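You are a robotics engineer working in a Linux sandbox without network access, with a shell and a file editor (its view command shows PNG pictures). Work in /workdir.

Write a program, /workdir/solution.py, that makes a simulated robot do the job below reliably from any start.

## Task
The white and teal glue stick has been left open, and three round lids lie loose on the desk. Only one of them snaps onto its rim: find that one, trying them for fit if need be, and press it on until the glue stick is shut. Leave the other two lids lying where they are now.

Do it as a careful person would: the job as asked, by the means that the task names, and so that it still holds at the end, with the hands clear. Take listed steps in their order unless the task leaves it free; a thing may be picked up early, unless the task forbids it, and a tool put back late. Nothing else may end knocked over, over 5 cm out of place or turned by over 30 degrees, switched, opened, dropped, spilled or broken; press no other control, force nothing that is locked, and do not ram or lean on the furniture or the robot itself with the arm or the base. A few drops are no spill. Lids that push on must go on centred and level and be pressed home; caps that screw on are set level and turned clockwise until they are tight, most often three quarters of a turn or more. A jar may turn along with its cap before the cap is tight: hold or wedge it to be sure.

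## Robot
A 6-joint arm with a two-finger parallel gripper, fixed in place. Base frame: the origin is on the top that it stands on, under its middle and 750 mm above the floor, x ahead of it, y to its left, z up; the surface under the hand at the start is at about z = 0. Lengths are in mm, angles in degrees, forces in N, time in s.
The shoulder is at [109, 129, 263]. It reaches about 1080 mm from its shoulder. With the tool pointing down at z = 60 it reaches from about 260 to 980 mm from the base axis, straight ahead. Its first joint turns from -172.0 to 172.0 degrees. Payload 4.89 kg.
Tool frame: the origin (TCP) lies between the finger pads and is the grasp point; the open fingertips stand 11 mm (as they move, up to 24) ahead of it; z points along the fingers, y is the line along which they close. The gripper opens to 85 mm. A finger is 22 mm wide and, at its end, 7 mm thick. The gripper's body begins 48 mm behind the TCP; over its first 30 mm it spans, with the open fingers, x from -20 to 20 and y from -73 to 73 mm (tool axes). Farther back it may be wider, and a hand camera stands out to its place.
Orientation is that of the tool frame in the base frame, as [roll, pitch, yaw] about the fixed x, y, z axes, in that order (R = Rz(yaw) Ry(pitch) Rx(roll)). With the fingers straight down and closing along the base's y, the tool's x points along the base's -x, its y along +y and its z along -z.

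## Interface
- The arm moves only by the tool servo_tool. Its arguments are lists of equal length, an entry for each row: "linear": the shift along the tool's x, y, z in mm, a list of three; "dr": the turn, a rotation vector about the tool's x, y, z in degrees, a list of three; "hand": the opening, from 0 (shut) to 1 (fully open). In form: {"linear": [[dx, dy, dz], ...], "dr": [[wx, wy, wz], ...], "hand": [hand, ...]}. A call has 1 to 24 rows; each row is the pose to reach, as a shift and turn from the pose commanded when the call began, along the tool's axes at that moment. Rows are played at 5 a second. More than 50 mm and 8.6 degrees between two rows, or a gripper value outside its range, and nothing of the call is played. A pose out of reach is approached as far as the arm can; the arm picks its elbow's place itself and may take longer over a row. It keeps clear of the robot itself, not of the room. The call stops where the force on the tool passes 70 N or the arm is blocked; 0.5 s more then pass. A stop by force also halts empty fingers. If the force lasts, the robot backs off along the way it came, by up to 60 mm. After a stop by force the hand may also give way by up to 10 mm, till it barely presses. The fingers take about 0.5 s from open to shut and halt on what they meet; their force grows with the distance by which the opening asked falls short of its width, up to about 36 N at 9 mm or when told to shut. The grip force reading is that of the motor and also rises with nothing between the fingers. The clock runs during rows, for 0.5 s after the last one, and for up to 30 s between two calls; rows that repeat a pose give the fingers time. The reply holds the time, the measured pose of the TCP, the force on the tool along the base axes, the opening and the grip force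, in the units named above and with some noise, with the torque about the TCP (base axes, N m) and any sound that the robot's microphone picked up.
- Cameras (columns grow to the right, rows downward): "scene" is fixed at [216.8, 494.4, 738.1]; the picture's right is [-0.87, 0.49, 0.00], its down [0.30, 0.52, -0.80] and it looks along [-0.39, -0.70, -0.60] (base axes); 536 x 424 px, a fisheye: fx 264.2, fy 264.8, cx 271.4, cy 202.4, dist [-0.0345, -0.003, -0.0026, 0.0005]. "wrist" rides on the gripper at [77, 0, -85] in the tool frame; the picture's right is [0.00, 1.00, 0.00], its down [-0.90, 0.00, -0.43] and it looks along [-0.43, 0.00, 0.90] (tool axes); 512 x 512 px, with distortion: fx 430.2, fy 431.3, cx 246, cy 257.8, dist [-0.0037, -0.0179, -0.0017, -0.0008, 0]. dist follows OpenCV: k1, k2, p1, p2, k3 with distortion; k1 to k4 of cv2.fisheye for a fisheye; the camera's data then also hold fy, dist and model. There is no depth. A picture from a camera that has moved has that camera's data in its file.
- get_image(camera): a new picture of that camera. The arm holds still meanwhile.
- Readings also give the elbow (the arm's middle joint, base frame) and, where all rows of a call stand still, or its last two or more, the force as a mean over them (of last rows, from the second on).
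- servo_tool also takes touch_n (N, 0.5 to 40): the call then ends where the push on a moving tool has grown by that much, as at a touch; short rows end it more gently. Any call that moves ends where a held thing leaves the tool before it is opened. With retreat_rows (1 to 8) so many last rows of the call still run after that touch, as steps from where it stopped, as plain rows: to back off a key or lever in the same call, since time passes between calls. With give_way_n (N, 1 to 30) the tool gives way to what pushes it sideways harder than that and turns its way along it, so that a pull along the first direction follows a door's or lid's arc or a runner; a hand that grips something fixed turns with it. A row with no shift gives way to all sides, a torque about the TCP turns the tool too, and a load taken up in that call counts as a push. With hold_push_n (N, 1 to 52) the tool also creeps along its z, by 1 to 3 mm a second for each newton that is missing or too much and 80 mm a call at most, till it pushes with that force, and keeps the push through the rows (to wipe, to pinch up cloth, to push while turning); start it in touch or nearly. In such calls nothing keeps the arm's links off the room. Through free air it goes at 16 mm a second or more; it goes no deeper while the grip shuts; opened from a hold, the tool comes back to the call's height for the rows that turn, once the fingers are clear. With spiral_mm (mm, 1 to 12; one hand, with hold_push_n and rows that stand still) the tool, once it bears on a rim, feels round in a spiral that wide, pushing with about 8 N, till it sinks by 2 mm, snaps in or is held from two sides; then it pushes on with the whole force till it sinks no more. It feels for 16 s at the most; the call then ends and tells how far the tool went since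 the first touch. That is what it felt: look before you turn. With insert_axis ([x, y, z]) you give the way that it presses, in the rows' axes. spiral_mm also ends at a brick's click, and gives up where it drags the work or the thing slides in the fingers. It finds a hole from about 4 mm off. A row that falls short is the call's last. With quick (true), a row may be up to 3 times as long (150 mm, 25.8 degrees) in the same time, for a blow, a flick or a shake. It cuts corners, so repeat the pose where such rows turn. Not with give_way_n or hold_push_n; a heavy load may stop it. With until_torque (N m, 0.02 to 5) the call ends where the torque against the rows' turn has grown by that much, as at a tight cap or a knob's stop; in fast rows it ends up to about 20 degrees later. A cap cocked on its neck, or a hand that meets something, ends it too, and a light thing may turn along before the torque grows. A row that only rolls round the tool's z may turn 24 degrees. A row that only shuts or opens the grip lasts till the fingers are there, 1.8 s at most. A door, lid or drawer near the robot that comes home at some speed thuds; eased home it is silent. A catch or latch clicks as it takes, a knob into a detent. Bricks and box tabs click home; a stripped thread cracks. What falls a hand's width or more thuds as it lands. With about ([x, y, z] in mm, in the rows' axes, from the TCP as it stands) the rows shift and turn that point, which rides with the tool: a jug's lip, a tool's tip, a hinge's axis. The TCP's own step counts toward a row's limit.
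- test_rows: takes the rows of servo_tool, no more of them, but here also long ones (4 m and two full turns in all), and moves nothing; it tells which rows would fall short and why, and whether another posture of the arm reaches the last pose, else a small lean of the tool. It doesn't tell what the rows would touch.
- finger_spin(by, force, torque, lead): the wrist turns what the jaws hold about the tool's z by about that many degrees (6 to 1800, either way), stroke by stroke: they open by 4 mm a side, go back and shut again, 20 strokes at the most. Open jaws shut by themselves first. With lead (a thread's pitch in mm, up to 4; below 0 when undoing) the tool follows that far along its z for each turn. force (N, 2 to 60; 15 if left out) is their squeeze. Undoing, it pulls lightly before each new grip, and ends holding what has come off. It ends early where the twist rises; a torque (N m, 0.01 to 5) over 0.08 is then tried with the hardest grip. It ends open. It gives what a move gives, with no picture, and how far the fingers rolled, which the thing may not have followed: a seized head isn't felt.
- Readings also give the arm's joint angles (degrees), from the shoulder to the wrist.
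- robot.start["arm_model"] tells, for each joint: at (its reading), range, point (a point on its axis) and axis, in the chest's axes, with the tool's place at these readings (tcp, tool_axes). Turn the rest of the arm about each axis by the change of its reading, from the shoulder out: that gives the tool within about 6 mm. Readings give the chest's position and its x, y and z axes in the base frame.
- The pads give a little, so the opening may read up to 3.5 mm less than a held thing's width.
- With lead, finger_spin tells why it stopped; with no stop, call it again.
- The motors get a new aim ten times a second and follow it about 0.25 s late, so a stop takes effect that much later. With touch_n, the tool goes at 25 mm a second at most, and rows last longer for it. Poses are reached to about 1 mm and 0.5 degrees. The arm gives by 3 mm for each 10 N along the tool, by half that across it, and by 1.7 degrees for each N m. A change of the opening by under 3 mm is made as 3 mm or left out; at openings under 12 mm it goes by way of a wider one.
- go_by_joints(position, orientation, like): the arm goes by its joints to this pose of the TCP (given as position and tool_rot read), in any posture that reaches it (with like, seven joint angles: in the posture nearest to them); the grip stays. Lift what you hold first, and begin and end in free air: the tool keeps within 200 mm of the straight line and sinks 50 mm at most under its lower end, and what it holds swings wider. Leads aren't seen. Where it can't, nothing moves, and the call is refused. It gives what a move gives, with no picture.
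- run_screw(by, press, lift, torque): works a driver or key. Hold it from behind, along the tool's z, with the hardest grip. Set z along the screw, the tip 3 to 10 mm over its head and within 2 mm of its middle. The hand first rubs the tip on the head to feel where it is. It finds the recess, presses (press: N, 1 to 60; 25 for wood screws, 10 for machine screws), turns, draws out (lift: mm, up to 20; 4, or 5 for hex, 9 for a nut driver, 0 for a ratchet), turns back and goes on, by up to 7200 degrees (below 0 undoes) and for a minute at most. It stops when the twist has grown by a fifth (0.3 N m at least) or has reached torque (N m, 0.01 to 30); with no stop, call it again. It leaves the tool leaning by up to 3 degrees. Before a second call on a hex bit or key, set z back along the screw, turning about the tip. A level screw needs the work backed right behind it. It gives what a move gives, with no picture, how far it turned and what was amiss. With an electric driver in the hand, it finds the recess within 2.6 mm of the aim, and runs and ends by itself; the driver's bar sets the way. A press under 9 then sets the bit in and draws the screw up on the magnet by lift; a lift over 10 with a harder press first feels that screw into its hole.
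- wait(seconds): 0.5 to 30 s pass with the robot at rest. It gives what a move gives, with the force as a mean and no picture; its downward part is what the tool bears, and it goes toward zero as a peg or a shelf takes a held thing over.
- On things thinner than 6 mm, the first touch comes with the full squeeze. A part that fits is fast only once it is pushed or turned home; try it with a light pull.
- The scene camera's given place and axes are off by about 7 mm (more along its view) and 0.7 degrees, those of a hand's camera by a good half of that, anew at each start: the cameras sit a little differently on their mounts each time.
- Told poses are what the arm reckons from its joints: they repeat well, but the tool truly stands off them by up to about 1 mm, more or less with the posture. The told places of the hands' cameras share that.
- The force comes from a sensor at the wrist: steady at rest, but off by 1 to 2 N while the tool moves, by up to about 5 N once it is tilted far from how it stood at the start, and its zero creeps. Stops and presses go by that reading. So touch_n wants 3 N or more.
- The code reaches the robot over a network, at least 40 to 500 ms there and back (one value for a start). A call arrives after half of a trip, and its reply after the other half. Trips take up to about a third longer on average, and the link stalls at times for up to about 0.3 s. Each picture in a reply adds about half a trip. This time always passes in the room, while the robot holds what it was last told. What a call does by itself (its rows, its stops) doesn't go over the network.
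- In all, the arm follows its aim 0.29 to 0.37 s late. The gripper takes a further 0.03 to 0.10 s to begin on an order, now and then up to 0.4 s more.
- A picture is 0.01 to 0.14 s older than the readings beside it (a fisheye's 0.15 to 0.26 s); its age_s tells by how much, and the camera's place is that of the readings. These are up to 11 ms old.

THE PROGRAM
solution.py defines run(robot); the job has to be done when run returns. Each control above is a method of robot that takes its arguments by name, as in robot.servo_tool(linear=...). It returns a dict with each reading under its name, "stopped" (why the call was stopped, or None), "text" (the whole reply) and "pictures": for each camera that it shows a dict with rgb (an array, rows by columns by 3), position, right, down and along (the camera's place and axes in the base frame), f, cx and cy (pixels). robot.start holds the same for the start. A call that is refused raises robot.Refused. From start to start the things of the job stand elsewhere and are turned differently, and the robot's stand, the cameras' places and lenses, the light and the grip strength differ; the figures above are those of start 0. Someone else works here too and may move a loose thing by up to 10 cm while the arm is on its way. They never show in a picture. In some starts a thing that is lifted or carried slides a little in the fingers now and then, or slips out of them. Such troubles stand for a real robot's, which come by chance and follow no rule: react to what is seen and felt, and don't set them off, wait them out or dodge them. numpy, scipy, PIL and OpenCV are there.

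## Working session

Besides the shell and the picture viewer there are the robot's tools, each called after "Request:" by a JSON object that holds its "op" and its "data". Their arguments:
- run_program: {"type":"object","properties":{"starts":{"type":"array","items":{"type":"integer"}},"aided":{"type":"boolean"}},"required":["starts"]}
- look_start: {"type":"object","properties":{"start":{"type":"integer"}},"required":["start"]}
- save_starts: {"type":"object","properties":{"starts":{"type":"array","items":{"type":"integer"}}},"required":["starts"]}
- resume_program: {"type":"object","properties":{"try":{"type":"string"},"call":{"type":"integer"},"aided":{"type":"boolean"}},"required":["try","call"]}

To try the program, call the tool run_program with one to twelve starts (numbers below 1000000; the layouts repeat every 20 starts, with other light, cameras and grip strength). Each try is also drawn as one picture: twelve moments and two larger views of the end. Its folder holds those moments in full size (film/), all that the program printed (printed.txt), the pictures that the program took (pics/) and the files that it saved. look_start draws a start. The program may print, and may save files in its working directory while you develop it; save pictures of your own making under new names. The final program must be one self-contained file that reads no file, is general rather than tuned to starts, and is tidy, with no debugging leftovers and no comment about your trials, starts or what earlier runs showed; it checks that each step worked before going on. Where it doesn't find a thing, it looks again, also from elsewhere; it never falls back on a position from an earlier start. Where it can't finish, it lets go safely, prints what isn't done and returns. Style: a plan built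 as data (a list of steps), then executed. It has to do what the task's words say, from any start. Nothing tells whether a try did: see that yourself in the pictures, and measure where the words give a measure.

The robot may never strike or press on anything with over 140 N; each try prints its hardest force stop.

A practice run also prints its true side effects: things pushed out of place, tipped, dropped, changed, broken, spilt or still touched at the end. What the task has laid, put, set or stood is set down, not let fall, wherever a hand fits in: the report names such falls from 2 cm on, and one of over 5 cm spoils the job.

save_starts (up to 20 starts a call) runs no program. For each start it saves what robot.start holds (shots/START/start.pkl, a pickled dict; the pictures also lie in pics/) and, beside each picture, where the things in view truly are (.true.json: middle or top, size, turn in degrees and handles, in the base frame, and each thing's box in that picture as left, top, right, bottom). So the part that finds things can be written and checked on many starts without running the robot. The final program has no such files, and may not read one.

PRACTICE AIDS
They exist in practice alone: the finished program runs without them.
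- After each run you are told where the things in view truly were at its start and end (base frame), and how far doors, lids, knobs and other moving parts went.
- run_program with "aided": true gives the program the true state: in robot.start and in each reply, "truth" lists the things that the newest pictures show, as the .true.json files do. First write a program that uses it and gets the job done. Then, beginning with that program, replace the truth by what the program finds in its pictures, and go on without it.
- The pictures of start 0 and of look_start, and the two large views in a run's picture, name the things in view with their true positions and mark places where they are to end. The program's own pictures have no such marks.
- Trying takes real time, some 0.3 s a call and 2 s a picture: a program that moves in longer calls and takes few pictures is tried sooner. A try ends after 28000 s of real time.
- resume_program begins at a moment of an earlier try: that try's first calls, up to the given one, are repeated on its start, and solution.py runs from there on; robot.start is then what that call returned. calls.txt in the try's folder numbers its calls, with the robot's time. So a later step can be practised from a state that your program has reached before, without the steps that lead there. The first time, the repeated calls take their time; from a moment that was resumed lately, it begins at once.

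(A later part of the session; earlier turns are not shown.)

```bash
cd /workdir; sed -n 1,470p dev/main.py
```

```text
"""Shuts the open glue stick with the one lid that fits its rim.

The wrist camera finds the stick, and the lid that is as wide as its rim (the cap), by fitting
their shapes to the pictures. The hand takes the cap from above, measures how it sits between the
fingers, lines it up over the neck, lowers it by feel and presses until it snaps. The other lids
are only kept clear of. Lengths are in mm, angles in degrees and forces in N.
"""
from dataclasses import dataclass, replace
from itertools import product
from typing import Callable, NamedTuple

import cv2
import numpy as np
from scipy import ndimage
from scipy.spatial.transform import Rotation

ORIGIN = np.zeros(3)
UP = np.array([0.0, 0.0, 1.0])

# Round things are stacks of cylinders: (radius, from height, to height, colour).
PALE, TEAL = 1, 2
CAP_RADIUS, CAP_HEIGHT, LID_HEIGHT = 12.7, 35.5, 15.0
RIM_Z, NECK_TOP_Z, GLUE_TOP_Z = 62.2, 74.4, 82.0
CAP = ((CAP_RADIUS, 0.0, CAP_HEIGHT - 1, TEAL), (CAP_RADIUS - 0.4, CAP_HEIGHT - 1, CAP_HEIGHT, TEAL))
BARREL = ((12.25, 0.0, 58.7, PALE), (12.25, 58.7, RIM_Z, TEAL))
OPEN_STICK = BARREL + ((9.7, RIM_Z, NECK_TOP_Z, TEAL), (8.15, NECK_TOP_Z, GLUE_TOP_Z, PALE))
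SHUT_STICK = BARREL + tuple((r, RIM_Z + low, RIM_Z + high, c) for r, low, high, c in CAP)

# The camera's shift and turn from its told place, and the pixels by which blur eats into a dark outline.
MOUNT_AS_TOLD = np.array([0, 0, 0, 0, 0, 0, 0.6])
GOOD_SIGHTING, GOOD_HOLD = 0.2, 0.3

# How far off a guess is likely to be. Each row is a motion: a shift and a turn.
ON_DESK = np.diag([10.0, 10, 1, 0, 0, 0])[:3]
NEAR_DESK = np.diag([10.0, 10, 5, 0, 0, 15])[[0, 1, 2, 5]]
ANY_POSE = np.diag([10.0, 10, 10, 10, 10, 15])
BETWEEN_PADS = np.diag([3.0, 1, 5, 0, 5, 0])[[0, 1, 2, 4]]

# The hand. Its boxes, in tool axes, hold the fingers, the body, and the wrist with the camera.
FULL_OPENING, GRIP_OPENING = 85.0, 48.0
FINGERTIP, WRIST_LENGTH = 24.0, 242.0
HAND_BOXES = (((-11, -33, -10), (11, 33, FINGERTIP)),
              ((-20, -73, -78), (20, 73, -10)),
              ((-45, -45, -300), (100, 45, -75)))
TRAVEL_Z = 145.0
LIGHT_TOUCH, PRESS_IN_GRIP, PRESS_ON_TOP = 3.5, 22.0, 28.0
GIVE_PER_NEWTON = 0.3

# Grips on a fallen cap: (yaw from the way its mouth points, lean to take it, lean to set it down).
# The first two give it a quarter turn; the others only move it.
LEAN_AHEAD, LEAN_BACK = 35.0, -55.0
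TURNING_GRIPS = ((0, LEAN_AHEAD, LEAN_BACK), (180, LEAN_BACK, LEAN_AHEAD), (0, 0, 0), (180, 0, 0),
                 (0, -25, -25), (180, -25, -25), (0, 25, 25), (180, 25, 25))
# Places to look from: (bearing, distance) from the arm's first axis.
SURVEY = ((0, 340), (-45, 340), (35, 340), (-85, 340), (0, 620), (-40, 620), (25, 620))
# Where to aim beside the neck's middle while the cap catches on it: (distance, bearing).
FEELERS = ((0, 0), (0, 0)) + tuple((far, way) for far in (0.7, 1.4) for way in (0, 180, 120, 300, 60, 240))
ATTEMPTS = 10


# ---------------------------------------------------------------------------------------- geometry

def unit(v):
    return v / np.linalg.norm(v, axis=-1, keepdims=True)


def turn(rotvec):
    return Rotation.from_rotvec(rotvec, degrees=True).as_matrix()


def heading(angle):
    return np.array([np.cos(np.radians(angle)), np.sin(np.radians(angle)), 0.0])


def bearing(v):
    return float(np.degrees(np.arctan2(v[1], v[0])))


def at_height(point, z):
    return np.array([point[0], point[1], z], float)


def flat_distance(a, b):
    return float(np.hypot(*(a - b)[:2]))


def pointing_down(yaw, lean=0.0):
    """Tool axes with the fingers down and the camera looking along `yaw`; `lean` tips the fingers that way."""
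    return turn(yaw * UP) @ turn([0, -lean, 0]) @ np.diag([-1.0, 1.0, -1.0])


def gap_to_hand(points, position, axes):
    """The least distance between some points and the hand in a pose."""
    local = (points - position) @ axes
    return min(np.linalg.norm(local - np.clip(local, low, high), axis=1).min(initial=np.inf)
               for low, high in HAND_BOXES)


@dataclass(frozen=True, eq=False)
class Body:
    """A round thing: its shape, the middle of its foot (the cap's foot is its mouth), and its axis."""
    shape: tuple
    foot: np.ndarray
    axis: np.ndarray

    @property
    def middle(self):
        return self.foot + self.axis * self.shape[-1][2] / 2

    @property
    def tilt(self):
        return float(np.degrees(np.arccos(np.clip(self.axis[2], -1, 1))))

    def shifted(self, by):
        return replace(self, foot=self.foot + by)

    def flipped(self):
        return Body(self.shape, 2 * self.middle - self.foot, -self.axis)

    def in_frame(self, position, axes):
        return Body(self.shape, axes.T @ (self.foot - position), axes.T @ self.axis)

    def from_frame(self, position, axes):
        return Body(self.shape, position + axes @ self.foot, axes @ self.axis)

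    def carry(self, points, motion):
        """Points of the body after it is shifted by motion[:3] and turned about its middle by motion[3:]."""
        return (points - self.middle) @ turn(motion[3:]).T + self.middle + motion[:3]

    def moved(self, motion):
        return Body(self.shape, self.carry(self.foot, motion), turn(motion[3:]) @ self.axis)

    def spokes(self, eye, angles):
        """Unit vectors square to the axis, at these angles from the side that faces the eye."""
        side = unit(np.cross(self.axis, eye - self.foot) + 1e-9)
        angles = np.radians(angles)[:, None]
        return np.cos(angles) * np.cross(side, self.axis) + np.sin(angles) * side

    def trace(self, eye, rays):
        """The colour that each ray from the eye meets first; 0 where it misses."""
        frame = np.column_stack([*self.spokes(eye, [0, 90]), self.axis])
        start, way = (eye - self.foot) @ frame, rays @ frame
        a = np.maximum(way[:, 0] ** 2 + way[:, 1] ** 2, 1e-12)
        b = way[:, :2] @ start[:2]
        climb = np.where(np.abs(way[:, 2]) < 1e-9, 1e-9, way[:, 2])
        nearest, colours = np.full(len(way), np.inf), np.zeros(len(way), int)
        for radius, low, high, colour in self.shape:
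            root = b * b - a * (start[:2] @ start[:2] - radius ** 2)
            half = np.sqrt(np.maximum(root, 0))
            ends = (low - start[2]) / climb, (high - start[2]) / climb
            enter = np.maximum((-b - half) / a, np.minimum(*ends))
            leave = np.minimum((-b + half) / a, np.maximum(*ends))
            hit = (root > 0) & (enter < leave) & (enter > 0) & (enter < nearest)
            nearest[hit], colours[hit] = enter[hit], colour
        return colours

    def lines(self, eye):
        """Points and tangents on the circles and the side lines of all parts."""
        spokes = self.spokes(eye, np.arange(0, 360, 6))
        distance = (eye - self.foot) @ spokes[0]
        points, tangents = [], []
        for radius, height in {(r, z) for r, low, high, _ in self.shape for z in (low, high)}:
            points.append(self.foot + height * self.axis + radius * spokes)
            tangents.append(np.cross(self.axis, spokes))
        for radius, low, high, _ in self.shape:
            if distance > radius:
                heights = np.arange(low + 1, high - 0.9, 2.0)[:, None]
                angle = np.degrees(np.arccos(radius / distance))
                for spoke in self.spokes(eye, [-angle, angle]):
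                    points.append(self.foot + heights * self.axis + radius * spoke)
                    tangents.append(np.tile(self.axis, (len(heights), 1)))
        return np.vstack(points), np.vstack(tangents)


# ------------------------------------------------------------------------------------------ vision

def sample(image, pixels, normals, offsets):
    """The image's values along a line through each pixel."""
    at = pixels[:, None] + offsets[..., None] * normals[:, None]
    return ndimage.map_coordinates(image, [at[..., 1], at[..., 0]], order=1, mode="nearest")


class View:
    """A wrist picture, with the camera's place corrected by `mount`."""

    def __init__(self, picture, mount):
        self.told_eye = np.array(picture["position"], float)
        self.told_axes = Rotation.from_matrix(
            np.column_stack([picture[key] for key in ("right", "down", "along")])).as_matrix()
        self.lens = np.array([[picture["f"], 0, picture["cx"]],
                              [0, picture.get("fy", picture["f"]), picture["cy"]], [0, 0, 1.0]])
        self.dist = np.array(picture.get("dist", np.zeros(5)), float)
        self.set_mount(mount)

        rgb = picture["rgb"].astype(np.float32)
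        brightest = rgb.max(axis=2)
        grey = rgb[(np.ptp(rgb, axis=2) < 0.2 * brightest) & (rgb.min(axis=2) > 60) & (brightest < 250)]
        if len(grey) > 0.1 * brightest.size:
            rgb /= np.median(grey / grey.mean(axis=1, keepdims=True), axis=0)
        self.red = cv2.GaussianBlur(rgb[..., 0], (0, 0), 0.6)
        smooth = cv2.GaussianBlur(rgb, (0, 0), 1.0)
        r, g, b = np.moveaxis(smooth, 2, 0)
        self.value = smooth.max(axis=2)
        self.saturation = np.ptp(smooth, axis=2) / (self.value + 10)
        self.teal = (g - r > 0.24 * g + 3) & (np.abs(b - 1.05 * g) < 0.33 * (g - r) + 2)
        self.last_pixel = np.array(brightest.shape[::-1]) - 1

    def set_mount(self, mount):
        self.eye = self.told_eye + self.told_axes @ mount[:3]
        self.axes = self.told_axes @ turn(mount[3:6])
        self.blur = mount[6]

    def project(self, points):
        local = (np.atleast_2d(points) - self.eye) @ self.axes
        x, y = np.clip(local[:, :2] / np.maximum(local[:, 2:], 1.0), -1.2, 1.2).T
        k1, k2, p1, p2, k3 = self.dist
        r2 = x * x + y * y
        scale = 1 + r2 * (k1 + r2 * (k2 + r2 * k3))
        bent = np.column_stack([x * scale + 2 * p1 * x * y + p2 * (r2 + 2 * x * x),
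                                y * scale + 2 * p2 * x * y + p1 * (r2 + 2 * y * y)])
        return bent * np.diag(self.lens)[:2] + self.lens[:2, 2]

    def rays(self, pixels):
        flat = cv2.undistortPoints(np.asarray(pixels, float).reshape(-1, 1, 2), self.lens, self.dist)
        return np.column_stack([flat[:, 0], np.ones(len(flat))]) @ self.axes.T

    def on_level(self, pixels, z):
        rays = self.rays(pixels)
        return self.eye + rays * ((z - self.eye[2]) / np.minimum(rays[:, 2:], -1e-3))

    def inside(self, pixels, margin=0):
        return np.all((pixels >= margin) & (pixels <= self.last_pixel - margin), axis=-1)

    def read(self, image, points):
        """An image's values at some points of the room."""
        columns, rows = np.clip(np.rint(self.project(points)), 0, self.last_pixel).astype(int).T
        return image[rows, columns]

    def blobs(self):
        """The middles of the teal patches that have about the size of a cap or a collar."""
        labels, count = ndimage.label(ndimage.binary_dilation(self.teal))
        for label in range(1, count + 1):
            rows, columns = np.nonzero((labels == label) & self.teal)
            middle = np.array([columns.mean(), rows.mean()])
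            distance = np.linalg.norm(self.on_level(middle, 40.0) - self.eye)
            area = len(rows) * (distance / self.lens[0, 0]) ** 2
            if len(rows) > 25 and 50 < area < 2500 and distance < 1100 and self.inside(middle, 12):
                yield middle

    def other_lids(self):
        """Points on the coloured things that are not teal, all taken to be as high as a lid."""
        rows, columns = np.nonzero(((self.saturation > 0.4) & (self.value > 35) & ~self.teal)[::4, ::4])
        if not len(rows):
            return np.zeros((0, 3))
        return self.on_level(4.0 * np.column_stack([columns, rows]), LID_HEIGHT)

    def is_bare(self, spot):
        """Whether nothing but the plain desk is seen round a spot."""
        points = spot + np.mgrid[-36:37:6, -36:37:6, 0:1].reshape(3, -1).T
        return bool(self.inside(self.project(points)).all()
                    and self.read(self.saturation, points).max() < 0.18
                    and self.read(self.value, points).min() > 0.5 * np.median(self.value))

    def draw(self, body, margin=5):
        """The pixels round a body, and the colour that it would give each of them."""
        outline = self.project(body.lines(self.eye)[0])
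        low = np.clip(outline.min(axis=0) - margin, 0, self.last_pixel).astype(int)
        high = np.clip(outline.max(axis=0) + margin, 0, self.last_pixel).astype(int)
        pixels = np.mgrid[low[0]:high[0] + 1, low[1]:high[1] + 1].reshape(2, -1).T
        return pixels, body.trace(self.eye, self.rays(pixels))

    def lay_over(self, body, pixel):
        """Slides a body over the desk until its teal part is centred on a pixel."""
        z = np.mean([body.foot[2] + body.axis[2] * (low + high) / 2
                     for _, low, high, colour in body.shape if colour == TEAL])
        goal = self.on_level(pixel, z)[0]
        body = body.shifted(at_height(goal - body.middle, 0))
        for _ in range(2):
            pixels, colours = self.draw(body, 1)
            if (colours == TEAL).any():
                body = body.shifted(goal - self.on_level(pixels[colours == TEAL].mean(axis=0), z)[0])
        return body

    def match(self, body, others=()):
        """How well the picture's colours agree with a body, from 0 to 1, leaving out other bodies."""
        pixels, colours = self.draw(body)
        free, rays = np.ones(len(pixels), bool), self.rays(pixels)
        for other in others:
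            free &= other.trace(self.eye, rays) == 0
        at, colours = (pixels[free, 1], pixels[free, 0]), colours[free]
        seen, drawn = self.teal[at], colours == TEAL
        score = (seen & drawn).sum() / max((seen | drawn).sum(), 1)
        if (colours == PALE).any():
            score *= np.mean(self.saturation[at][colours == PALE] < 0.3)
        return float(score)

    def shade_of_foot(self, cap):
        """How bright the foot of a cap is, as a share of its brighter parts."""
        disc = cap.foot + np.vstack([radius * cap.spokes(self.eye, np.arange(0, 360, 20)) for radius in (3, 5, 7)])
        pixels, colours = self.draw(cap, 0)
        whole = self.value[pixels[:, 1], pixels[:, 0]][colours == TEAL]
        return float(np.median(self.read(self.value, disc)) / np.percentile(whole, 75))

    def rise(self, pixels, normals, offsets, span):
        """How much brighter the picture gets along the normals, at these offsets from the pixels."""
        return (sample(self.red, pixels, normals, offsets + span / 2)
                - sample(self.red, pixels, normals, offsets - span / 2))

    def steepest(self, pixels, normals):
        """The exact places of the edges that lie near some pixels."""
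        window = np.arange(-2.0, 2.1, 0.25)
        for _ in range(2):
            rise = self.rise(pixels, normals, window, 1.0)
            weights = np.maximum(rise - 0.3 * rise.max(axis=1, keepdims=True), 0) + 1e-6
            pixels = pixels + (weights @ window / weights.sum(axis=1))[:, None] * normals
        return pixels

    def outline(self, body, reach, others=()):
        """Finds the teal outline of a body within `reach` pixels of where it is expected."""
        points, tangents = body.lines(self.eye)
        pixels = self.project(points)
        normals = unit((self.project(points + 0.1 * tangents) - pixels)[:, ::-1] * [1, -1] + 1e-9)
        steps = np.array([-2.5, -1.2, -0.25, 0.25, 1.2, 2.5])
        rays = self.rays(pixels[:, None] + steps[:, None] * normals[:, None])
        drawn = body.trace(self.eye, rays).reshape(len(points), -1) == TEAL
        outward, inward = np.all(drawn == (steps < 0), axis=1), np.all(drawn == (steps > 0), axis=1)
        normals[inward] *= -1
        keep = (outward | inward) & self.inside(pixels, 4)
        for other in others:
            keep &= ~other.trace(self.eye, rays).reshape(len(points), -1).any(axis=1)

        offsets, teal = np.arange(-reach, reach + 0.1, 0.25), self.teal.astype(np.float32)
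        rise = self.rise(pixels, normals, offsets, 1.5)
        rise *= sample(teal, pixels, normals, offsets - 2.0) > 0.5
        rise *= sample(teal, pixels, normals, offsets + 2.5) < 0.5
        found = self.steepest(pixels + offsets[rise.argmax(axis=1), None] * normals, normals)
        good = keep & (rise.max(axis=1) > 6)
        return Outline(self, points[good], normals[good], found[good], good.sum() / max(keep.sum(), 1))

    def arc(self, centre, points, reach):
        """Finds an arc round `centre` that is darker inside, within `reach` pixels of where it is expected."""
        pixels = self.project(points)
        normals = unit(np.gradient(pixels, axis=0)[:, ::-1] * [1, -1] + 1e-9)
        normals *= np.copysign(1, np.sum(normals * (pixels - self.project(centre))))
        way, offsets = unit(normals.mean(axis=0)), np.arange(-reach, reach + 0.1, 0.5)
        rise = self.rise(pixels, way[None], offsets, 3.0).mean(axis=0)
        innermost = np.argmax((rise >= 0.5 * rise.max()) & (rise == ndimage.maximum_filter1d(rise, 9)))
        return Outline(self, points, normals, self.steepest(pixels + offsets[innermost] * way, normals), 1.0)


class Outline(NamedTuple):
    """Points of a body, the pixels where a view shows them, and the share of them that was found."""
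    view: View
    points: np.ndarray
    normals: np.ndarray
    pixels: np.ndarray
    share: float

    def misfit(self, points):
        return np.sum((self.view.project(points) - self.pixels) * self.normals, axis=1) - self.view.blur


class Sighting(NamedTuple):
    """A fitted body, and how well it fits, from 0 to 1."""
    body: Body
    quality: float


def best(sightings):
    """The sightings that fit well enough, the best first."""
    return sorted((seen for seen in sightings if seen.quality > GOOD_SIGHTING), key=lambda seen: -seen.quality)


def solve(errors, expected, likely, start, rounds=6):
    """Robust least squares: brings errors(x), in pixels, to zero, with x `likely` this near `expected`."""
    x = start
    for _ in range(rounds):
        now = errors(x)
        slopes = np.column_stack([(errors(x + step) - now) / 1e-3 for step in 1e-3 * np.diag(likely)])
        weighted = slopes.T / (0.5 * np.hypot(0.4, now))
        x = x - likely * np.linalg.solve(weighted @ slopes + np.eye(len(x)),
                                         weighted @ now + (x - expected) / likely)
    return x, float(np.mean(np.abs(errors(x))))


def settle(body, outlines, ways, gone):
    """How far to move a body along each way to lie on its outlines, and the misfit that is left."""
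    def errors(x):
        return np.concatenate([line.misfit(body.carry(line.points, x @ ways)) for line in outlines])

    return solve(errors, -gone, np.ones(len(ways)), np.zeros(len(ways)))


def fit(views, body, ways, others=(), reaches=(7, 4, 2)):
    """Moves a body onto its outline in one or more views."""
    gone = np.zeros(len(ways))
    for reach in reaches:
        outlines = [view.outline(body, reach, others) for view in views]
        if min(len(line.points) for line in outlines) < 10:
            return Sighting(body, 0.0)
        step, misfit = settle(body, outlines, ways, gone)
        gone, body = gone + step, body.moved(step @ ways)
    return Sighting(body, min(line.view.match(body, others) * line.share for line in outlines) * np.exp(-misfit))


def fit_between_pads(view, cap, axes):
    """Fits the held cap by the arcs that stand clear of the fingers: its mouth, and both edges of its top."""
    ways = BETWEEN_PADS @ np.kron(np.eye(2), axes.T)
    for reaches in ((36, 36), (4, 4, 24), (4, 4, 8), (3, 3, 3), (1, 1, 1)):
        spokes, top = cap.spokes(view.eye, np.arange(-48, 49, 3)), cap.flipped().foot
        circles = (cap.foot, CAP_RADIUS), (top, 0.4 - CAP_RADIUS), (top, CAP_RADIUS - 0.6)
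        arcs = [view.arc(centre, centre + radius * spokes, reach)
                for (centre, radius), reach in zip(circles, reaches)]
        step, misfit = settle(cap, arcs, ways, np.zeros(len(ways)))
        cap = cap.moved(step @ ways)
    return Sighting(cap, view.match(cap) * np.exp(-misfit))


def mouth_as_foot(views, cap):
    """Turns a fitted cap end for end where needed, so that its foot is the dark, hollow end."""
    view, cap = min(((view, end) for view in views for end in (cap, cap.flipped())),
                    key=lambda pair: unit(pair[0].eye - pair[1].foot) @ pair[1].axis)
    return cap if view.shade_of_foot(cap) < 0.6 else cap.flipped()


def calibrate(views, bodies):
    """Finds the camera's mount and the place of one standing body, as it was fitted in several views.

    Also tells whether the views agree on them.
    """
    outlines = [view.outline(body, 2) for view, body in zip(views, bodies)]
    expected = np.r_[MOUNT_AS_TOLD, bodies[0].foot[:2], np.zeros(3 * len(views))]
    likely = np.r_[4, 4, 7, 0.5, 0.5, 0.5, 0.3, 50, 50, np.full(3 * len(views), 0.15)]

    def errors(x):
        for view in views:
            view.set_mount(x[:7])
        return np.concatenate([line.misfit(line.points - body.foot + at_height(x[7:9], 0) + shake)
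                               for line, body, shake in zip(outlines, bodies, x[9:].reshape(-1, 3))])

    x, misfit = solve(errors, expected, likely, expected, rounds=12)
    return x[:7], at_height(x[7:9], 0), misfit < 0.6 and np.abs(x[9:]).max() < 1.5


# --------------------------------------------------------------------------------------------- arm

class Setback(Exception):
    """A step did not work out; the plan is taken up again from what is known then."""


class Arm:
    """Straight moves in the base frame, on top of servo_tool."""

    def __init__(self, robot):
        self.robot, self.reading = robot, robot.start
        self.aim, self.aim_axes, self.opening = self.position, self.axes, FULL_OPENING
        self.first_axis = at_height(robot.start["arm_model"]["point"][0], 0)
        self.idle_push = self.push
        camera = View(robot.start["pictures"]["wrist"], MOUNT_AS_TOLD)
        self.in_camera = camera.told_axes.T @ (self.position - camera.told_eye), camera.told_axes.T @ self.axes

    @property
    def position(self):
        return np.array(self.reading["position"], float)

    @property
    def axes(self):
        return Rotation.from_euler("xyz", self.reading["tool_rot"], degrees=True).as_matrix()

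    @property
```

```bash
cd /workdir; sed -n 470,930p dev/main.py
```

```text
    @property
    def push(self):
        return float(self.reading.get("mean force", self.reading["ft_force"])[2])

    @property
    def grips_cap(self):
        return abs(self.reading["gripper_width"] + 1 - 2 * CAP_RADIUS) < 4

    @property
    def heard_snap(self):
        return "snap" in str(self.reading.get("heard"))

    def pose_in(self, view):
        """The tool's position and axes when a picture was taken."""
        return view.told_eye + view.told_axes @ self.in_camera[0], view.told_axes @ self.in_camera[1]

    def outward(self, point):
        return bearing(point - self.first_axis)

    def swing(self, position, axes):
        """How far the hand in a pose is turned from looking outward."""
        return (bearing(axes[:, 1]) - self.outward(position) + 90) % 360 - 180

    def way_to(self, position, axes):
        """The shift and the turn from the commanded pose to another, in the tool's axes."""
        return (self.aim_axes.T @ (position - self.aim),
                Rotation.from_matrix(self.aim_axes.T @ axes).as_rotvec(degrees=True))

    def reaches(self, position, axes):
        """Whether the arm can come down to a pose from above."""
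        ways = [self.way_to(point, axes) for point in (at_height(position, TRAVEL_Z), position)]
        reply = self.robot.test_rows(linear=[shift.tolist() for shift, _ in ways],
                                     dr=[twist.tolist() for _, twist in ways], hand=[1.0, 1.0])
        return not reply.get("would fall short")

    def play(self, position, axes, step, rest=1, **options):
        """Goes straight to a pose in rows of `step` mm, then rests for some rows. Tells whether it got there."""
        while True:
            shift, twist = self.way_to(position, axes)
            count = np.ceil(max(1, np.linalg.norm(shift) / step, np.linalg.norm(twist) / 8))
            shares = np.minimum(np.arange(1, count + rest + 1) / count, 1)[:24, None]
            self.reading = self.robot.servo_tool(linear=(shares * shift).tolist(), dr=(shares * twist).tolist(),
                                                 hand=[self.opening / FULL_OPENING] * len(shares), **options)
            self.aim = self.aim + self.aim_axes @ (shares[-1] * shift)
            self.aim_axes = self.aim_axes @ turn(shares[-1] * twist)
            lag = np.linalg.norm(self.aim - self.position) - GIVE_PER_NEWTON * abs(self.push)
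            if self.reading["stopped"] or lag > 5:
                self.aim, self.aim_axes = self.position, self.axes
                return False
            if shares[-1, 0] == 1:
                return True

    def move(self, position, axes=None, step=40.0, rest=1):
        if not self.play(position, self.aim_axes if axes is None else axes, step, rest):
            raise Setback(f"a move ended early ({self.reading['stopped'] or 'out of reach'})")

    def feel(self, position, step, force=LIGHT_TOUCH):
        """Goes toward a position until the push has grown by `force`. Tells whether it met something."""
        self.idle_push = self.push
        return not self.play(position, self.aim_axes, step, touch_n=force)

    def ease_off(self):
        """Rises until the hand no longer presses on what it felt."""
        for _ in range(5):
            if self.push - self.idle_push < 1.3:
                return
            self.move(self.aim + GIVE_PER_NEWTON * (self.push - self.idle_push) * UP, step=3, rest=2)

    def set_opening(self, opening):
        if opening != self.opening:
            self.opening = opening
            self.play(self.aim, self.aim_axes, step=1)

    def nudge(self, point, by):
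        """Shifts a point of the tool sideways; over a small way by swinging the wrist, which is finer."""
        if np.linalg.norm(by) > 1.3:
            self.move(self.aim + by)
        else:
            wrist = self.aim - WRIST_LENGTH * self.aim_axes[:, 2]
            lever = point - wrist
            swing = turn(np.degrees(np.cross(lever, by) / (lever @ lever)))
            self.move(wrist + swing @ (self.aim - wrist), swing @ self.aim_axes)

    def rise(self):
        if self.aim[2] < TRAVEL_Z - 15:
            self.move(at_height(self.aim, TRAVEL_Z), step=20)

    def travel(self, position, axes, step=40.0):
        """Goes to a pose over the things on the desk: clear of them, and turning the way that the wrist can."""
        self.rise()
        if abs(self.swing(position, axes) - self.swing(self.aim, self.aim_axes)) > 150:
            self.move(self.aim, pointing_down(self.outward(self.aim)), rest=0)
        self.move(position, axes, step)


# --------------------------------------------------------------------------------------------- job

class Job:
    """What is known of the glue stick and its cap, and the steps that work on them."""

    def __init__(self, robot):
        self.robot, self.arm = robot, Arm(robot)
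        self.mount, self.calibrated = MOUNT_AS_TOLD, False
        self.stick = None       # in the base frame
        self.cap = None         # in the base frame, while it is loose
        self.held = None        # in the tool frame, while it is in the hand
        self.lids = None        # points on the other lids round the loose cap
        self.last_seen = []     # places to search first
        self.ruled_out = []     # places where a closer look found nothing
        self.snapped = False

    # Seeing

    def look(self):
        return View(self.robot.get_image(camera="wrist")["pictures"]["wrist"], self.mount)

    def look_at(self, point, swing=0.0, z=TRAVEL_Z, short=30.0, aside=0.0):
        """A view of a point, with the hand turned by `swing`, stopped `short` of it and set `aside`."""
        axes = pointing_down(self.arm.outward(point) + swing)
        self.arm.travel(at_height(point, z) + axes @ [short, aside, 0], axes)
        return self.look()

    def sightings(self, view, models, known, ways, others):
        """Fits the models to the teal patches, those near a known body if there is one. The best comes first."""
        guesses = [view.lay_over(model, pixel) for pixel in view.blobs() for model in models]
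        if known:
            guesses = [known] + [guess for guess in guesses if flat_distance(guess.foot, known.foot) < 150]
        else:
            guesses = [guess for guess in guesses
                       if all(flat_distance(guess.middle, place) > 30 for place in self.ruled_out)]
        fitted = [(guess, fit([view], guess, ways, others)) for guess in guesses]
        return best(seen for guess, seen in fitted if abs(seen.body.foot[2] - guess.foot[2]) < 22)

    def see_stick(self, view, shape=OPEN_STICK, others=()):
        """Notes where a view shows the glue stick. Gives the fitted body, or None if it isn't seen."""
        found = self.sightings(view, [Body(shape, ORIGIN, UP)], self.stick and replace(self.stick, shape=shape),
                               ON_DESK if self.calibrated else NEAR_DESK, others)
        if not found:
            return None
        self.stick = Body(BARREL, at_height(found[0].body.foot, 0), UP)
        return found[0].body

    def see_cap(self, view):
        """The ways in which a view may show the loose cap: standing, lying, or on the glue stick."""
        models = [Body(CAP, ORIGIN, UP)] + [Body(CAP, CAP_RADIUS * UP, heading(a)) for a in range(0, 180, 30)]
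        others = [self.stick] if self.stick else []
        found = self.sightings(view, models, self.cap, NEAR_DESK, others)
        found += [fit([view], Body(CAP, stick.foot + z * UP, UP), NEAR_DESK, others, (12, 7, 4, 2))
                  for stick in others for z in (RIM_Z, NECK_TOP_Z)]
        return best(found)

    def see_held_cap(self, view):
        """Measures how the cap sits between the fingers, and gives it in the base frame."""
        if not self.arm.grips_cap:
            raise Setback("the cap has left the fingers")
        position, axes = self.arm.pose_in(view)
        seen = fit_between_pads(view, self.held.from_frame(position, axes), axes)
        if seen.quality < GOOD_HOLD:
            self.put_down()
            raise Setback("the cap sat askew between the fingers")
        self.held = seen.body.in_frame(position, axes)
        return seen.body

    def offset_from_neck(self, view, cap):
        """The level way from the held cap's mouth to the middle of the glue stick's neck."""
        if not self.see_stick(view, others=[cap]):
            self.miss_stick()
        return at_height(self.stick.foot - cap.foot, 0)

    def miss_stick(self):
        self.last_seen, self.stick = [self.stick.foot], None
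        self.ruled_out += self.last_seen
        raise Setback("the glue stick is not where it was seen")

    def miss_cap(self):
        self.last_seen, self.cap = [self.cap.middle], None
        self.ruled_out += self.last_seen
        raise Setback("the cap is not where it was seen")

    @property
    def cap_is_seated(self):
        return flat_distance(self.cap.foot, self.stick.foot) < 4 and abs(self.cap.foot[2] - RIM_Z) < 5

    # Handling

    def room(self, lids, position, axes):
        """How far the hand in a pose stays from the other lids and from the glue stick."""
        gaps = [gap_to_hand(lids, position, axes)]
        if self.stick:
            barrel = self.stick.foot + np.linspace(0, GLUE_TOP_Z - CAP_RADIUS, 9)[:, None] * UP
            gaps.append(gap_to_hand(barrel, position, axes) - CAP_RADIUS)
        return min(gaps)

    def choose(self, poses, rooms, enough):
        """The number of the first pose in reach that has room enough, or else of the one with the most."""
        for number in np.argsort(-np.minimum(rooms, enough), kind="stable")[:25]:
            if rooms[number] > -2 and self.arm.reaches(*poses[number]):
                return number
        raise Setback("the hand has no clear way there")

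    def grip(self, position, axes):
        """Comes down round the cap, looks that it is still there, grips it and lifts it."""
        arm = self.arm
        arm.set_opening(GRIP_OPENING)
        arm.travel(at_height(position, TRAVEL_Z), axes)
        if arm.feel(position, step=5, force=5):
            if arm.position[2] > position[2] + 3:
                raise Setback("the hand met something on its way down to the cap")
            arm.move(arm.aim + 2 * UP)
        view = self.look()
        if view.match(self.cap, [self.stick]) < 0.5:
            raise Setback("the cap is not between the fingers")
        arm.set_opening(0.0)
        if not arm.grips_cap:
            raise Setback("the fingers did not close on the cap")
        cap = self.cap.in_frame(*arm.pose_in(view))
        axis = unit(cap.axis * [1, 0, 1])
        self.held, self.cap = Body(CAP, cap.middle * [1, 0, 1] - axis * CAP_HEIGHT / 2, axis), None
        arm.rise()

    def put_down(self, lean=0.0):
        """Sets the held cap down on a bare spot, where the hand has room to lean either way, and lets go."""
        arm, here = self.arm, at_height(self.arm.aim, 0)
        view = self.look_at(here, z=200, short=0)
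        lids = view.other_lids()
        spots = [spot for spot in here + np.mgrid[-150:151:30, -150:151:30, 0:1].reshape(3, -1).T
                 if 360 < flat_distance(spot, arm.first_axis) < 850 and view.is_bare(spot)]
        poses, rooms = [], []
        for spot in sorted(spots, key=lambda spot: flat_distance(spot, here)):
            for yaw in arm.outward(spot) + np.array([-70, 70]):
                axes = pointing_down(yaw, lean)
                middle, (x, y, z) = axes @ self.held.middle, axes @ self.held.axis
                poses.append((spot - middle + (abs(z) * CAP_HEIGHT / 2 + np.hypot(x, y) * CAP_RADIUS) * UP, axes))
                rooms.append(min(self.room(lids, poses[-1][0], pointing_down(yaw, other))
                                 for other in (LEAN_AHEAD, lean, LEAN_BACK)))
        position, axes = poses[self.choose(poses, rooms, 20)]
        arm.travel(at_height(position, TRAVEL_Z), axes, step=25)
        arm.feel(position - 8 * UP, step=4)
        self.let_go()

    def hover(self):
        """Holds the cap level over the glue stick. Gives the cap and the small offset that is left."""
        arm = self.arm
        for _ in range(5):
            axes = pointing_down(arm.outward(self.stick.foot))
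            axes = turn(np.degrees(np.cross(axes @ self.held.axis, UP))) @ axes
            arm.travel(at_height(self.stick.foot, GLUE_TOP_Z + 26) - axes @ self.held.foot, axes, step=25)
            view = self.look()
            cap = self.see_held_cap(view)
            offset = self.offset_from_neck(view, cap)
            if np.linalg.norm(offset) < 2.5 and cap.tilt < 2:
                return cap, offset
        raise Setback("the cap does not line up with the glue stick")

    # Steps

    def make_ready(self):
        """Lifts the hand clear of the desk, open unless it still holds the cap."""
        arm = self.arm
        if self.held and not arm.grips_cap:
            self.held, self.last_seen = None, [arm.position]
        if self.held is None:
            arm.set_opening(max(arm.opening, GRIP_OPENING))
        arm.rise()
        if self.held is None:
            arm.set_opening(FULL_OPENING)

    def search(self):
        """Looks where a missing thing was last, then from all the survey's places, until both are known."""
        arm = self.arm
        poses = [(at_height(place, 300), pointing_down(arm.outward(place), -10)) for place in self.last_seen]
        poses += [(arm.first_axis + distance * heading(angle) + 360 * UP, pointing_down(angle, -3))
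                  for angle, distance in SURVEY]
        self.last_seen = []
        for position, axes in poses:
            arm.rise()
            arm.play(position, axes, step=40)
            view = self.look()
            if self.stick is None:
                self.see_stick(view)
            if not (self.cap or self.held) and (found := self.see_cap(view)):
                self.cap = found[0].body
            if self.stick and (self.cap or self.held):
                return
        self.ruled_out = []
        raise Setback("no lid as wide as the rim is in view" if self.stick else "the glue stick is not in view")

    def measure_stick(self):
        """Looks at the glue stick from four places, which fixes both its place and the camera's mount."""
        views, bodies = [], []
        for swing, z, short, aside in ((0, 240, 0, 0), (-55, 140, 0, 40), (0, 140, -40, 0), (55, 140, 0, -40)):
            views.append(self.look_at(self.stick.foot, swing, z, short, aside))
            bodies.append(self.see_stick(views[-1]) or self.miss_stick())
        mount, foot, agreed = calibrate(views, bodies)
        if not agreed:
            raise Setback("the views of the glue stick disagree")
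        self.mount, self.stick, self.calibrated = mount, Body(BARREL, foot, UP), True

    def measure_cap(self):
        """Looks at the cap from two sides, to be sure of its size and to learn how it stands or lies."""
        views = []
        for swing in (-55, 55, 0):
            view = self.look_at(self.cap.middle, swing)
            self.see_stick(view)
            found = self.see_cap(view)
            for pair in [(earlier, view) for earlier in views]:
                seen = best(fit(pair, guess.body, ANY_POSE, [self.stick], (14, 7, 4, 2)) for guess in found[:4])
                if seen:
                    self.cap = mouth_as_foot(pair, seen[0].body)
                    self.lids = np.vstack([each.other_lids() for each in pair])
                    return
            if found:
                self.cap = found[0].body
                views.append(view)
        self.miss_cap()

    def right_cap(self):
        """Stands a fallen cap on its mouth by quarter turns, moving it first if the hand can't lean there."""
        for _ in range(4):
            cap, outward = self.cap, self.arm.outward(self.cap.middle)
            mouthward = [bearing(-cap.axis)] if cap.tilt < 140 else outward + np.array([70, -70, 0, 180])
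            poses, later_leans = [], []
            for (about, lean, later_lean), way in product(TURNING_GRIPS, mouthward):
                axes = pointing_down(way + about, lean)
                if abs(self.arm.swing(cap.middle, axes)) < 120:
                    poses.append((cap.middle - (13.5 + 0.15 * abs(lean)) * axes[:, 2], axes))
                    later_leans.append(later_lean)
            number = self.choose(poses, [self.room(self.lids, *pose) for pose in poses], 5)
            self.grip(*poses[number])
            self.put_down(later_leans[number])
            self.measure_cap()
            if self.cap.tilt < 30:
                return
        raise Setback("the cap does not stay on its mouth")

    def take_cap(self):
        """Grips the cap from above, with the hand turned clear of its neighbours."""
        outward = self.arm.outward(self.cap.middle)
        poses = [(self.cap.middle + 10 * UP, pointing_down(outward + swing))
                 for swing in sorted(range(-110, 111, 10), key=abs)]
        self.grip(*poses[self.choose(poses, [self.room(self.lids, *pose) for pose in poses], 12)])
        self.see_held_cap(self.look())

    def slip_on(self):
        """Lowers the cap over the neck to just above the rim, lining it up anew wherever it catches."""
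        arm = self.arm
        for distance, way in FEELERS:
            cap, offset = self.hover()
            if arm.feel(arm.aim + offset + (NECK_TOP_Z + 2.5 - cap.foot[2]) * UP, step=4):
                continue
            for nudges_left in (2, 1, 0):
                view = self.look()
                cap = self.held.from_frame(*arm.pose_in(view))
                offset = self.offset_from_neck(view, cap) + distance * heading(way)
                if np.linalg.norm(offset) < 0.4 or not nudges_left:
                    break
                arm.nudge(cap.foot, offset)
            if not arm.feel(arm.aim + (RIM_Z + 4 - cap.foot[2]) * UP, step=1.5):
                return
        raise Setback("the cap keeps catching on the neck")

    def press(self, force):
        """Presses down from 4 mm above home, and notes a snap. Tells whether something bore the push."""
        arm = self.arm
        met = arm.feel(arm.aim - (7 + GIVE_PER_NEWTON * force) * UP, step=1.0, force=force)
        self.snapped = arm.heard_snap
        return met or arm.push - arm.idle_push > force / 3

    def press_in_grip(self):
        if not (self.press(PRESS_IN_GRIP) or self.snapped):
            raise Setback("the cap did not meet the rim")

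    def let_go(self):
        """Takes the load off and opens by stages, so that the fingers don't flick what they leave."""
        arm = self.arm
        arm.ease_off()
        self.cap, self.held = self.held.from_frame(arm.position, arm.axes), None
        for opening in (arm.reading["gripper_width"] + 1.5, 31.0, GRIP_OPENING):
            arm.set_opening(opening)
        self.make_ready()

    def check_seated(self):
        """Looks that the glue stick stands upright with the cap down on its rim."""
        for swing in (0, -50, 50):
            seen = self.see_stick(self.look_at(self.stick.foot, swing, z=170, short=0), SHUT_STICK)
            if seen and abs(seen.foot[2]) < 3:
                return
        raise Setback("the cap is not seen down on the rim")

    def press_on_top(self):
        """Presses a cap that sits loose on the rim home with the shut fingertips."""
        arm, home_z = self.arm, RIM_Z + CAP_HEIGHT + FINGERTIP
        arm.set_opening(0.0)
        arm.travel(at_height(self.stick.foot, TRAVEL_Z), pointing_down(arm.outward(self.stick.foot)))
        if arm.feel(at_height(arm.aim, home_z + 4), step=3):
            raise Setback("the cap stands too high on the neck")
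        borne = self.press(PRESS_ON_TOP)
        self.snapped |= borne and arm.position[2] < home_z + 0.5
        arm.ease_off()
        arm.move(at_height(arm.aim, TRAVEL_Z), step=10)
        if not self.snapped:
            raise Setback("the cap does not snap on")
        self.make_ready()
        self.check_seated()

    def give_up(self):
        """Leaves the cap standing safely and the hand clear."""
        if self.held and self.snapped:
            self.let_go()
        self.make_ready()
        if self.held:
            self.put_down()


class Step(NamedTuple):
    name: str
    action: Callable
    needed: Callable


PLAN = [
    Step("free the hand", Job.make_ready, lambda job: not (job.held and job.snapped)),
    Step("find the glue stick and its cap", Job.search, lambda job: not (job.stick and (job.cap or job.held))),
    Step("measure the glue stick", Job.measure_stick, lambda job: not job.calibrated),
    Step("measure the cap", Job.measure_cap, lambda job: job.cap and not job.snapped),
    Step("stand the cap up", Job.right_cap, lambda job: job.cap and not job.snapped and job.cap.tilt >= 30),
    Step("take the cap", Job.take_cap, lambda job: job.cap and not job.snapped and not job.cap_is_seated),
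    Step("slip the cap over the neck", Job.slip_on, lambda job: job.held and not job.snapped),
    Step("press the cap home", Job.press_in_grip, lambda job: job.held and not job.snapped),
    Step("let go of the cap", Job.let_go, lambda job: job.held),
    Step("see the cap on the rim", Job.check_seated, lambda job: True),
    Step("press on the cap's top", Job.press_on_top, lambda job: not job.snapped),
]


def run(robot):
    job = Job(robot)
    for _ in range(ATTEMPTS):
        try:
            for step in PLAN:
                if step.needed(job):
                    step.action(job)
        except (Setback, robot.Refused) as trouble:
            print(f"Could not {step.name}: {trouble}.")
        else:
            print("The glue stick is shut.")
            return
    try:
        job.give_up()
    except (Setback, robot.Refused) as trouble:
        print(f"Could not set the cap down and clear the hand: {trouble}.")
    print("Not done: the cap snapped on, but the glue stick was not seen standing shut." if job.snapped
          else "Not done: the glue stick is still open.")
```

```bash
cd /workdir; ls runs/019_start13 runs/019_start13/pics runs/019_start13/film; head -c 6000 runs/019_start13/log.txt; echo ------; head -40 runs/019_start13/calls.txt | cut -c1-220; cat runs/019_start13/printed.txt
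```

```text
runs/019_start13:
calls.txt
film
film.png
log.txt
pics
printed.txt
solution.py

runs/019_start13/film:
00_0s.png
01_12s.png
02_30s.png
03_42s.png
04_56s.png
05_75s.png
06_92s.png
07_111s.png
08_125s.png
09_141s.png
10_166s.png
11_180s.png

runs/019_start13/pics:
000_scene.json
000_scene.png
000_wrist.json
000_wrist.png
002_wrist.json
002_wrist.png
005_wrist.json
005_wrist.png
007_wrist.json
007_wrist.png
010_wrist.json
010_wrist.png
012_wrist.json
012_wrist.png
015_wrist.json
015_wrist.png
017_wrist.json
017_wrist.png
025_wrist.json
025_wrist.png
034_wrist.json
034_wrist.png
036_wrist.json
036_wrist.png
039_wrist.json
039_wrist.png
046_wrist.json
046_wrist.png
051_wrist.json
051_wrist.png
065_wrist.json
065_wrist.png
068_wrist.json
068_wrist.png
075_wrist.json
075_wrist.png
078_wrist.json
078_wrist.png
081_wrist.json
081_wrist.png
083_wrist.json
083_wrist.png
085_wrist.json
085_wrist.png
088_wrist.json
088_wrist.png
098_wrist.json
098_wrist.png
101_wrist.json
101_wrist.png
104_wrist.json
104_wrist.png
106_wrist.json
106_wrist.png
118_wrist.json
118_wrist.png
SCENE seated
== free the hand
== find the glue stick and its cap
[2] picture [('ick', [393.0, -19.0, 41.0], 0), ('cap', [570.0, 10.0, 18.0], 0)]
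  sightings open [396.65 -25.33   5.18] [0. 0. 1.] q0.22
  sightings cap [569.9    2.52   5.35] [0. 0. 1.] q0.63
== measure the glue stick
[4] picture 
  sightings open [396.66 -25.13   0.33] [0. 0. 1.] q0.45 | [396.51 -25.12   0.8 ] [0. 0. 1.] q0.44
[6] picture 
  sightings open [390.66 -26.45  -2.24] [0. 0. 1.] q0.34 | [390.66 -24.92   0.06] [0. 0. 1.] q0.29
[8] picture 
  sightings open [398.51 -24.74  -5.81] [0. 0. 1.] q0.43 | [398.53 -24.73  -5.79] [0. 0. 1.] q0.42
[10] picture 
  sightings open [399.71 -19.45  -0.21] [0. 0. 1.] q0.52 | [399.77 -19.21  -0.62] [0. 0. 1.] q0.51
  calibrate (array([ 4.49, -3.89, -5.29,  0.05,  0.27,  0.15,  0.54]), array([392.16, -18.94,   0.  ]), np.True_)
== measure the cap
[12] picture 
  sightings open 
  sightings cap [567.69  12.66   5.65] [0. 0. 1.] q0.52
[14] picture 
  sightings open 
  sightings cap [569.2    9.32   0.07] [0. 0. 1.] q0.46 | [568.88   8.9    1.07] [0. 0. 1.] q0.43
  fit [569.37   9.86  -1.01] [ 0.01 -0.    1.  ] q0.51
  fit [569.36   9.87  -1.  ] [ 0.01 -0.    1.  ] q0.52
  fit [566.11   1.26  -3.66] [0.51 0.83 0.21] q0.02
  fit [565.04   2.06  -3.15] [0.56 0.8  0.2 ] q0.00
  shade_of_foot 0.98
== take the cap
  choose 0 of 23 room 54.5 at [569.55   9.85  26.75] z-axis [ 0.  0. -1.]
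[19] picture 
  between fingers 0.89
[21] t=40.4 heard=None pos=[569.4, 10.5, 128.2] F=[-0.4, -0.2, -0.5] w=0.0 stopped=stopped in row 6: the held thing left the tool; the commanded pose is now the measured one
  gripped 0.0 19.2
setback: Setback('a move ended early (stopped in row 6: the held thing left the tool; the commanded pose is now the measured one)')
== free the hand
== find the glue stick and its cap
[26] picture [('ick', [393.0, -19.0, 41.0], 0), ('cap', [552.0, -23.0, 13.0], 90)]
  sightings cap [540.32 -38.02  13.58] [0.57 0.82 0.  ] q0.69 | [540.31 -38.02  13.57] [0.57 0.82 0.  ] q0.66
== measure the cap
[28] picture 
  sightings open 
  sightings cap [541.99 -38.52   9.73] [0.57 0.82 0.  ] q0.62 | [541.99 -38.52   9.73] [0.57 0.82 0.  ] q0.62
[30] picture 
  sightings open 
  sightings cap [541.69 -37.32  11.13] [0.56 0.83 0.  ] q0.68 | [541.69 -37.33  11.15] [0.56 0.83 0.  ] q0.68
  fit [541.41 -37.64  11.82] [0.57 0.82 0.01] q0.66
  fit [541.41 -37.64  11.82] [0.57 0.82 0.01] q0.66
  fit [541.41 -37.64  11.83] [0.57 0.82 0.01] q0.66
  shade_of_foot 0.72
== stand the cap up
  choose 0 of 4 room 50.6 at [545.37 -31.87  27.35] z-axis [ 0.32  0.47 -0.82]
[35] picture 
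  between fingers 0.74
  gripped 24.8 24.1
[39] picture [('ick', [393.0, -19.0, 41.0], 0), ('cap', [546.0, -33.0, 182.0], 56)]
  choose 0 of 64 room 59.4 at [549.9  -47.42  28.87] z-axis [-0.23  0.79 -0.57]
[43] t=87.8 heard=None pos=[550.0, -48.1, 28.6] F=[2.3, 0.8, -0.5] w=24.3 stopped=stopped in row 9: the force on the tool changed by as much as was asked; the commanded pose now lies on the ro
[50] picture [('ick', [393.0, -19.0, 41.0], 0), ('cap', [546.0, -34.0, 18.0], 0)]
  sightings open 
  sightings cap [543.26 -31.54   5.64] [0.   0.01 1.  ] q0.53 | [543.65 -31.86   4.51] [0. 0. 1.] q0.53
[52] picture 
  sightings open 
  sightings cap [544.83 -34.89   0.24] [0. 0. 1.] q0.48 | [545.03 -34.8   -0.47] [0.   0.01 1.  ] q0.47
  fit [544.86 -34.32  -0.75] [ 0.01 -0.    1.  ] q0.52
  fit [544.86 -34.32  -0.75] [ 0.01 -0.    1.  ] q0.53
  fit [539.54 -42.17  -2.42] [0.63 0.74 0.22] q0.01
  fit [538.6  -41.8   -1.69] [0.67 0.71 0.21] q0.01
  shade_of_foot 1.00
== take the cap
  choose 0 of 23 room 50.1 at [545.05 -34.4   27.  ] z-axis [ 0.  0. -1.]
[57] picture 
  between fingers 0.88
  gripped 24.3 23.9
[60] picture [('ick', [393.0, -19.0, 41.0], 0), ('cap', [545.0, -34.0, 135.0], 0)]
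  fit_between_pads q0.57
  see_held_cap [-0.32 -0.19 27.53] [ 0.  0. -1.]
== slip the cap over the neck
[62] picture [('ick', [393.0, -19.0, 41.0], 0), ('cap', [392.0, -19.0, 126.0], 0)]
  fit_between_pads q0.59
  see_held_cap [-0.27 -0.22 27.38] [ 0.01  0.   -1.  ]
  sightings open [392.39 -19.06   0.18] [0. 0. 1.] q0.56 | [392.39 -19.06   0.18] [0. 0. 1.] q0.56
  offset_from_neck [0.53 0.18] z=108.6
[64] picture [('ick', [393.0, -19.0, 41.0], 0), ('cap', [392.0, -19.0, 94.0], 0)]
  sightings open [392.6  -19.22  -0.12] [0. 0. 1.] q0.71
  offset_from_neck [0.37 0.22] z=76.6
[66] picture [('ick', [393.0, -19.0, 41.0], 0), ('cap', [392.0, -18.0, 94.0], 0)]
  sightings open [392.69 -19.52  -0.38] [0. 0. 1.] q0.74
  offset_from_neck [ 0.16 -0.76] z=76.7
[68] picture [('ick', [393.0, -19.0, 41.0], 0), ('cap', [393.0, -20.0, 94.0], 0)]
  sightings open [392.44 -19.41  -0.15] [0. 0. 1.] q0.74
  offset_from_neck [-0.62  0.58] z=76.5
INJECT after slip_on
setback: Setback('the cap has left the fingers')
== free the hand
== find the glue stick and its cap
[77] picture [('ick', [393.0, -19.0, 41.0], 0), ('cap', [393.0, -19.0, 81.0], 0)]
  sightings cap 
== measure the cap
[79] picture 
  sightings open 
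  sightings cap [392.28 -18.9   63.52] [0. 0. 1.] q0.74 | [403.69 -73.69  25.08] [0.85 0.52 0.  ] q0.27
[81] picture 
  sightings open 
  sightings cap [392.61 -18.98  63.34] [0. 0. 1.] q0.67 | [440.1    9.37  26.62] [-0.79  0.61  0.  ] q0.23
  fit [392.54 -19.11  63.42] [-0.  0.  1.] q0.64
  fit [392.54 -19.11  63.42] [-0.  0.  1.] q0.64
  fit [440.1    9.37  26.62] [-0.79  0.61  0.  ] q0.00
  fit [440.23   9.5   26.52] [-0.79  0.61  0.  ] q0.00
  shade_of_foot 0.92
== see the cap on the rim
[83] picture 
  sightings shut [391.62 -18.92   1.83] [0. 0. 1.] q0.55 | [391.62 -18.92   1.83] [0. 0. 1.] q0.55
== press on the cap's top
[87] t=170.9 heard=snap pos=[392.5, -20.2, 120.9] F=[-0.5, -0.3, 3.0] w=0.0 stopped=stopped in row 17: the force on the tool changed by as much as was asked; the commanded pose now lies on the r
  press True snapped=True pos=[392.5 -20.2 120.9] push=3.0
[93] picture [('ick', [393.0, -19.0, 41.0], 0), ('cap', [393.0, -19.0, 80.0], 0)]
 ------
1 2.2 s servo_tool
2 2.6 s get_image
3 5.1 s servo_tool
4 5.4 s get_image
5 8.4 s servo_tool
6 8.7 s get_image
7 11.7 s servo_tool
8 12.0 s get_image
9 15.0 s servo_tool
10 15.3 s get_image
11 19.8 s servo_tool
12 20.1 s get_image
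13 24.6 s servo_tool
14 24.9 s get_image
15 25.9 s test_rows
16 27.6 s servo_tool
17 30.3 s servo_tool
18 36.2 s servo_tool
19 36.5 s get_image
20 38.4 s servo_tool
21 40.4 s servo_tool
22 42.2 s servo_tool
23 43.7 s servo_tool
24 45.5 s servo_tool
25 47.6 s servo_tool
26 47.9 s get_image
27 51.2 s servo_tool
28 51.5 s get_image
29 56.0 s servo_tool
30 56.3 s get_image
31 57.2 s test_rows
32 58.8 s servo_tool
33 61.1 s servo_tool
34 67.0 s servo_tool
35 67.3 s get_image
36 69.4 s servo_tool
37 71.9 s servo_tool
38 75.0 s servo_tool
39 75.3 s get_image
40 75.9 s test_rows
scene seated
Could not take the cap: a move ended early (stopped in row 6: the held thing left the tool; the commanded pose is now the measured one).
Could not slip the cap over the neck: the cap has left the fingers.
The glue stick is shut.
```

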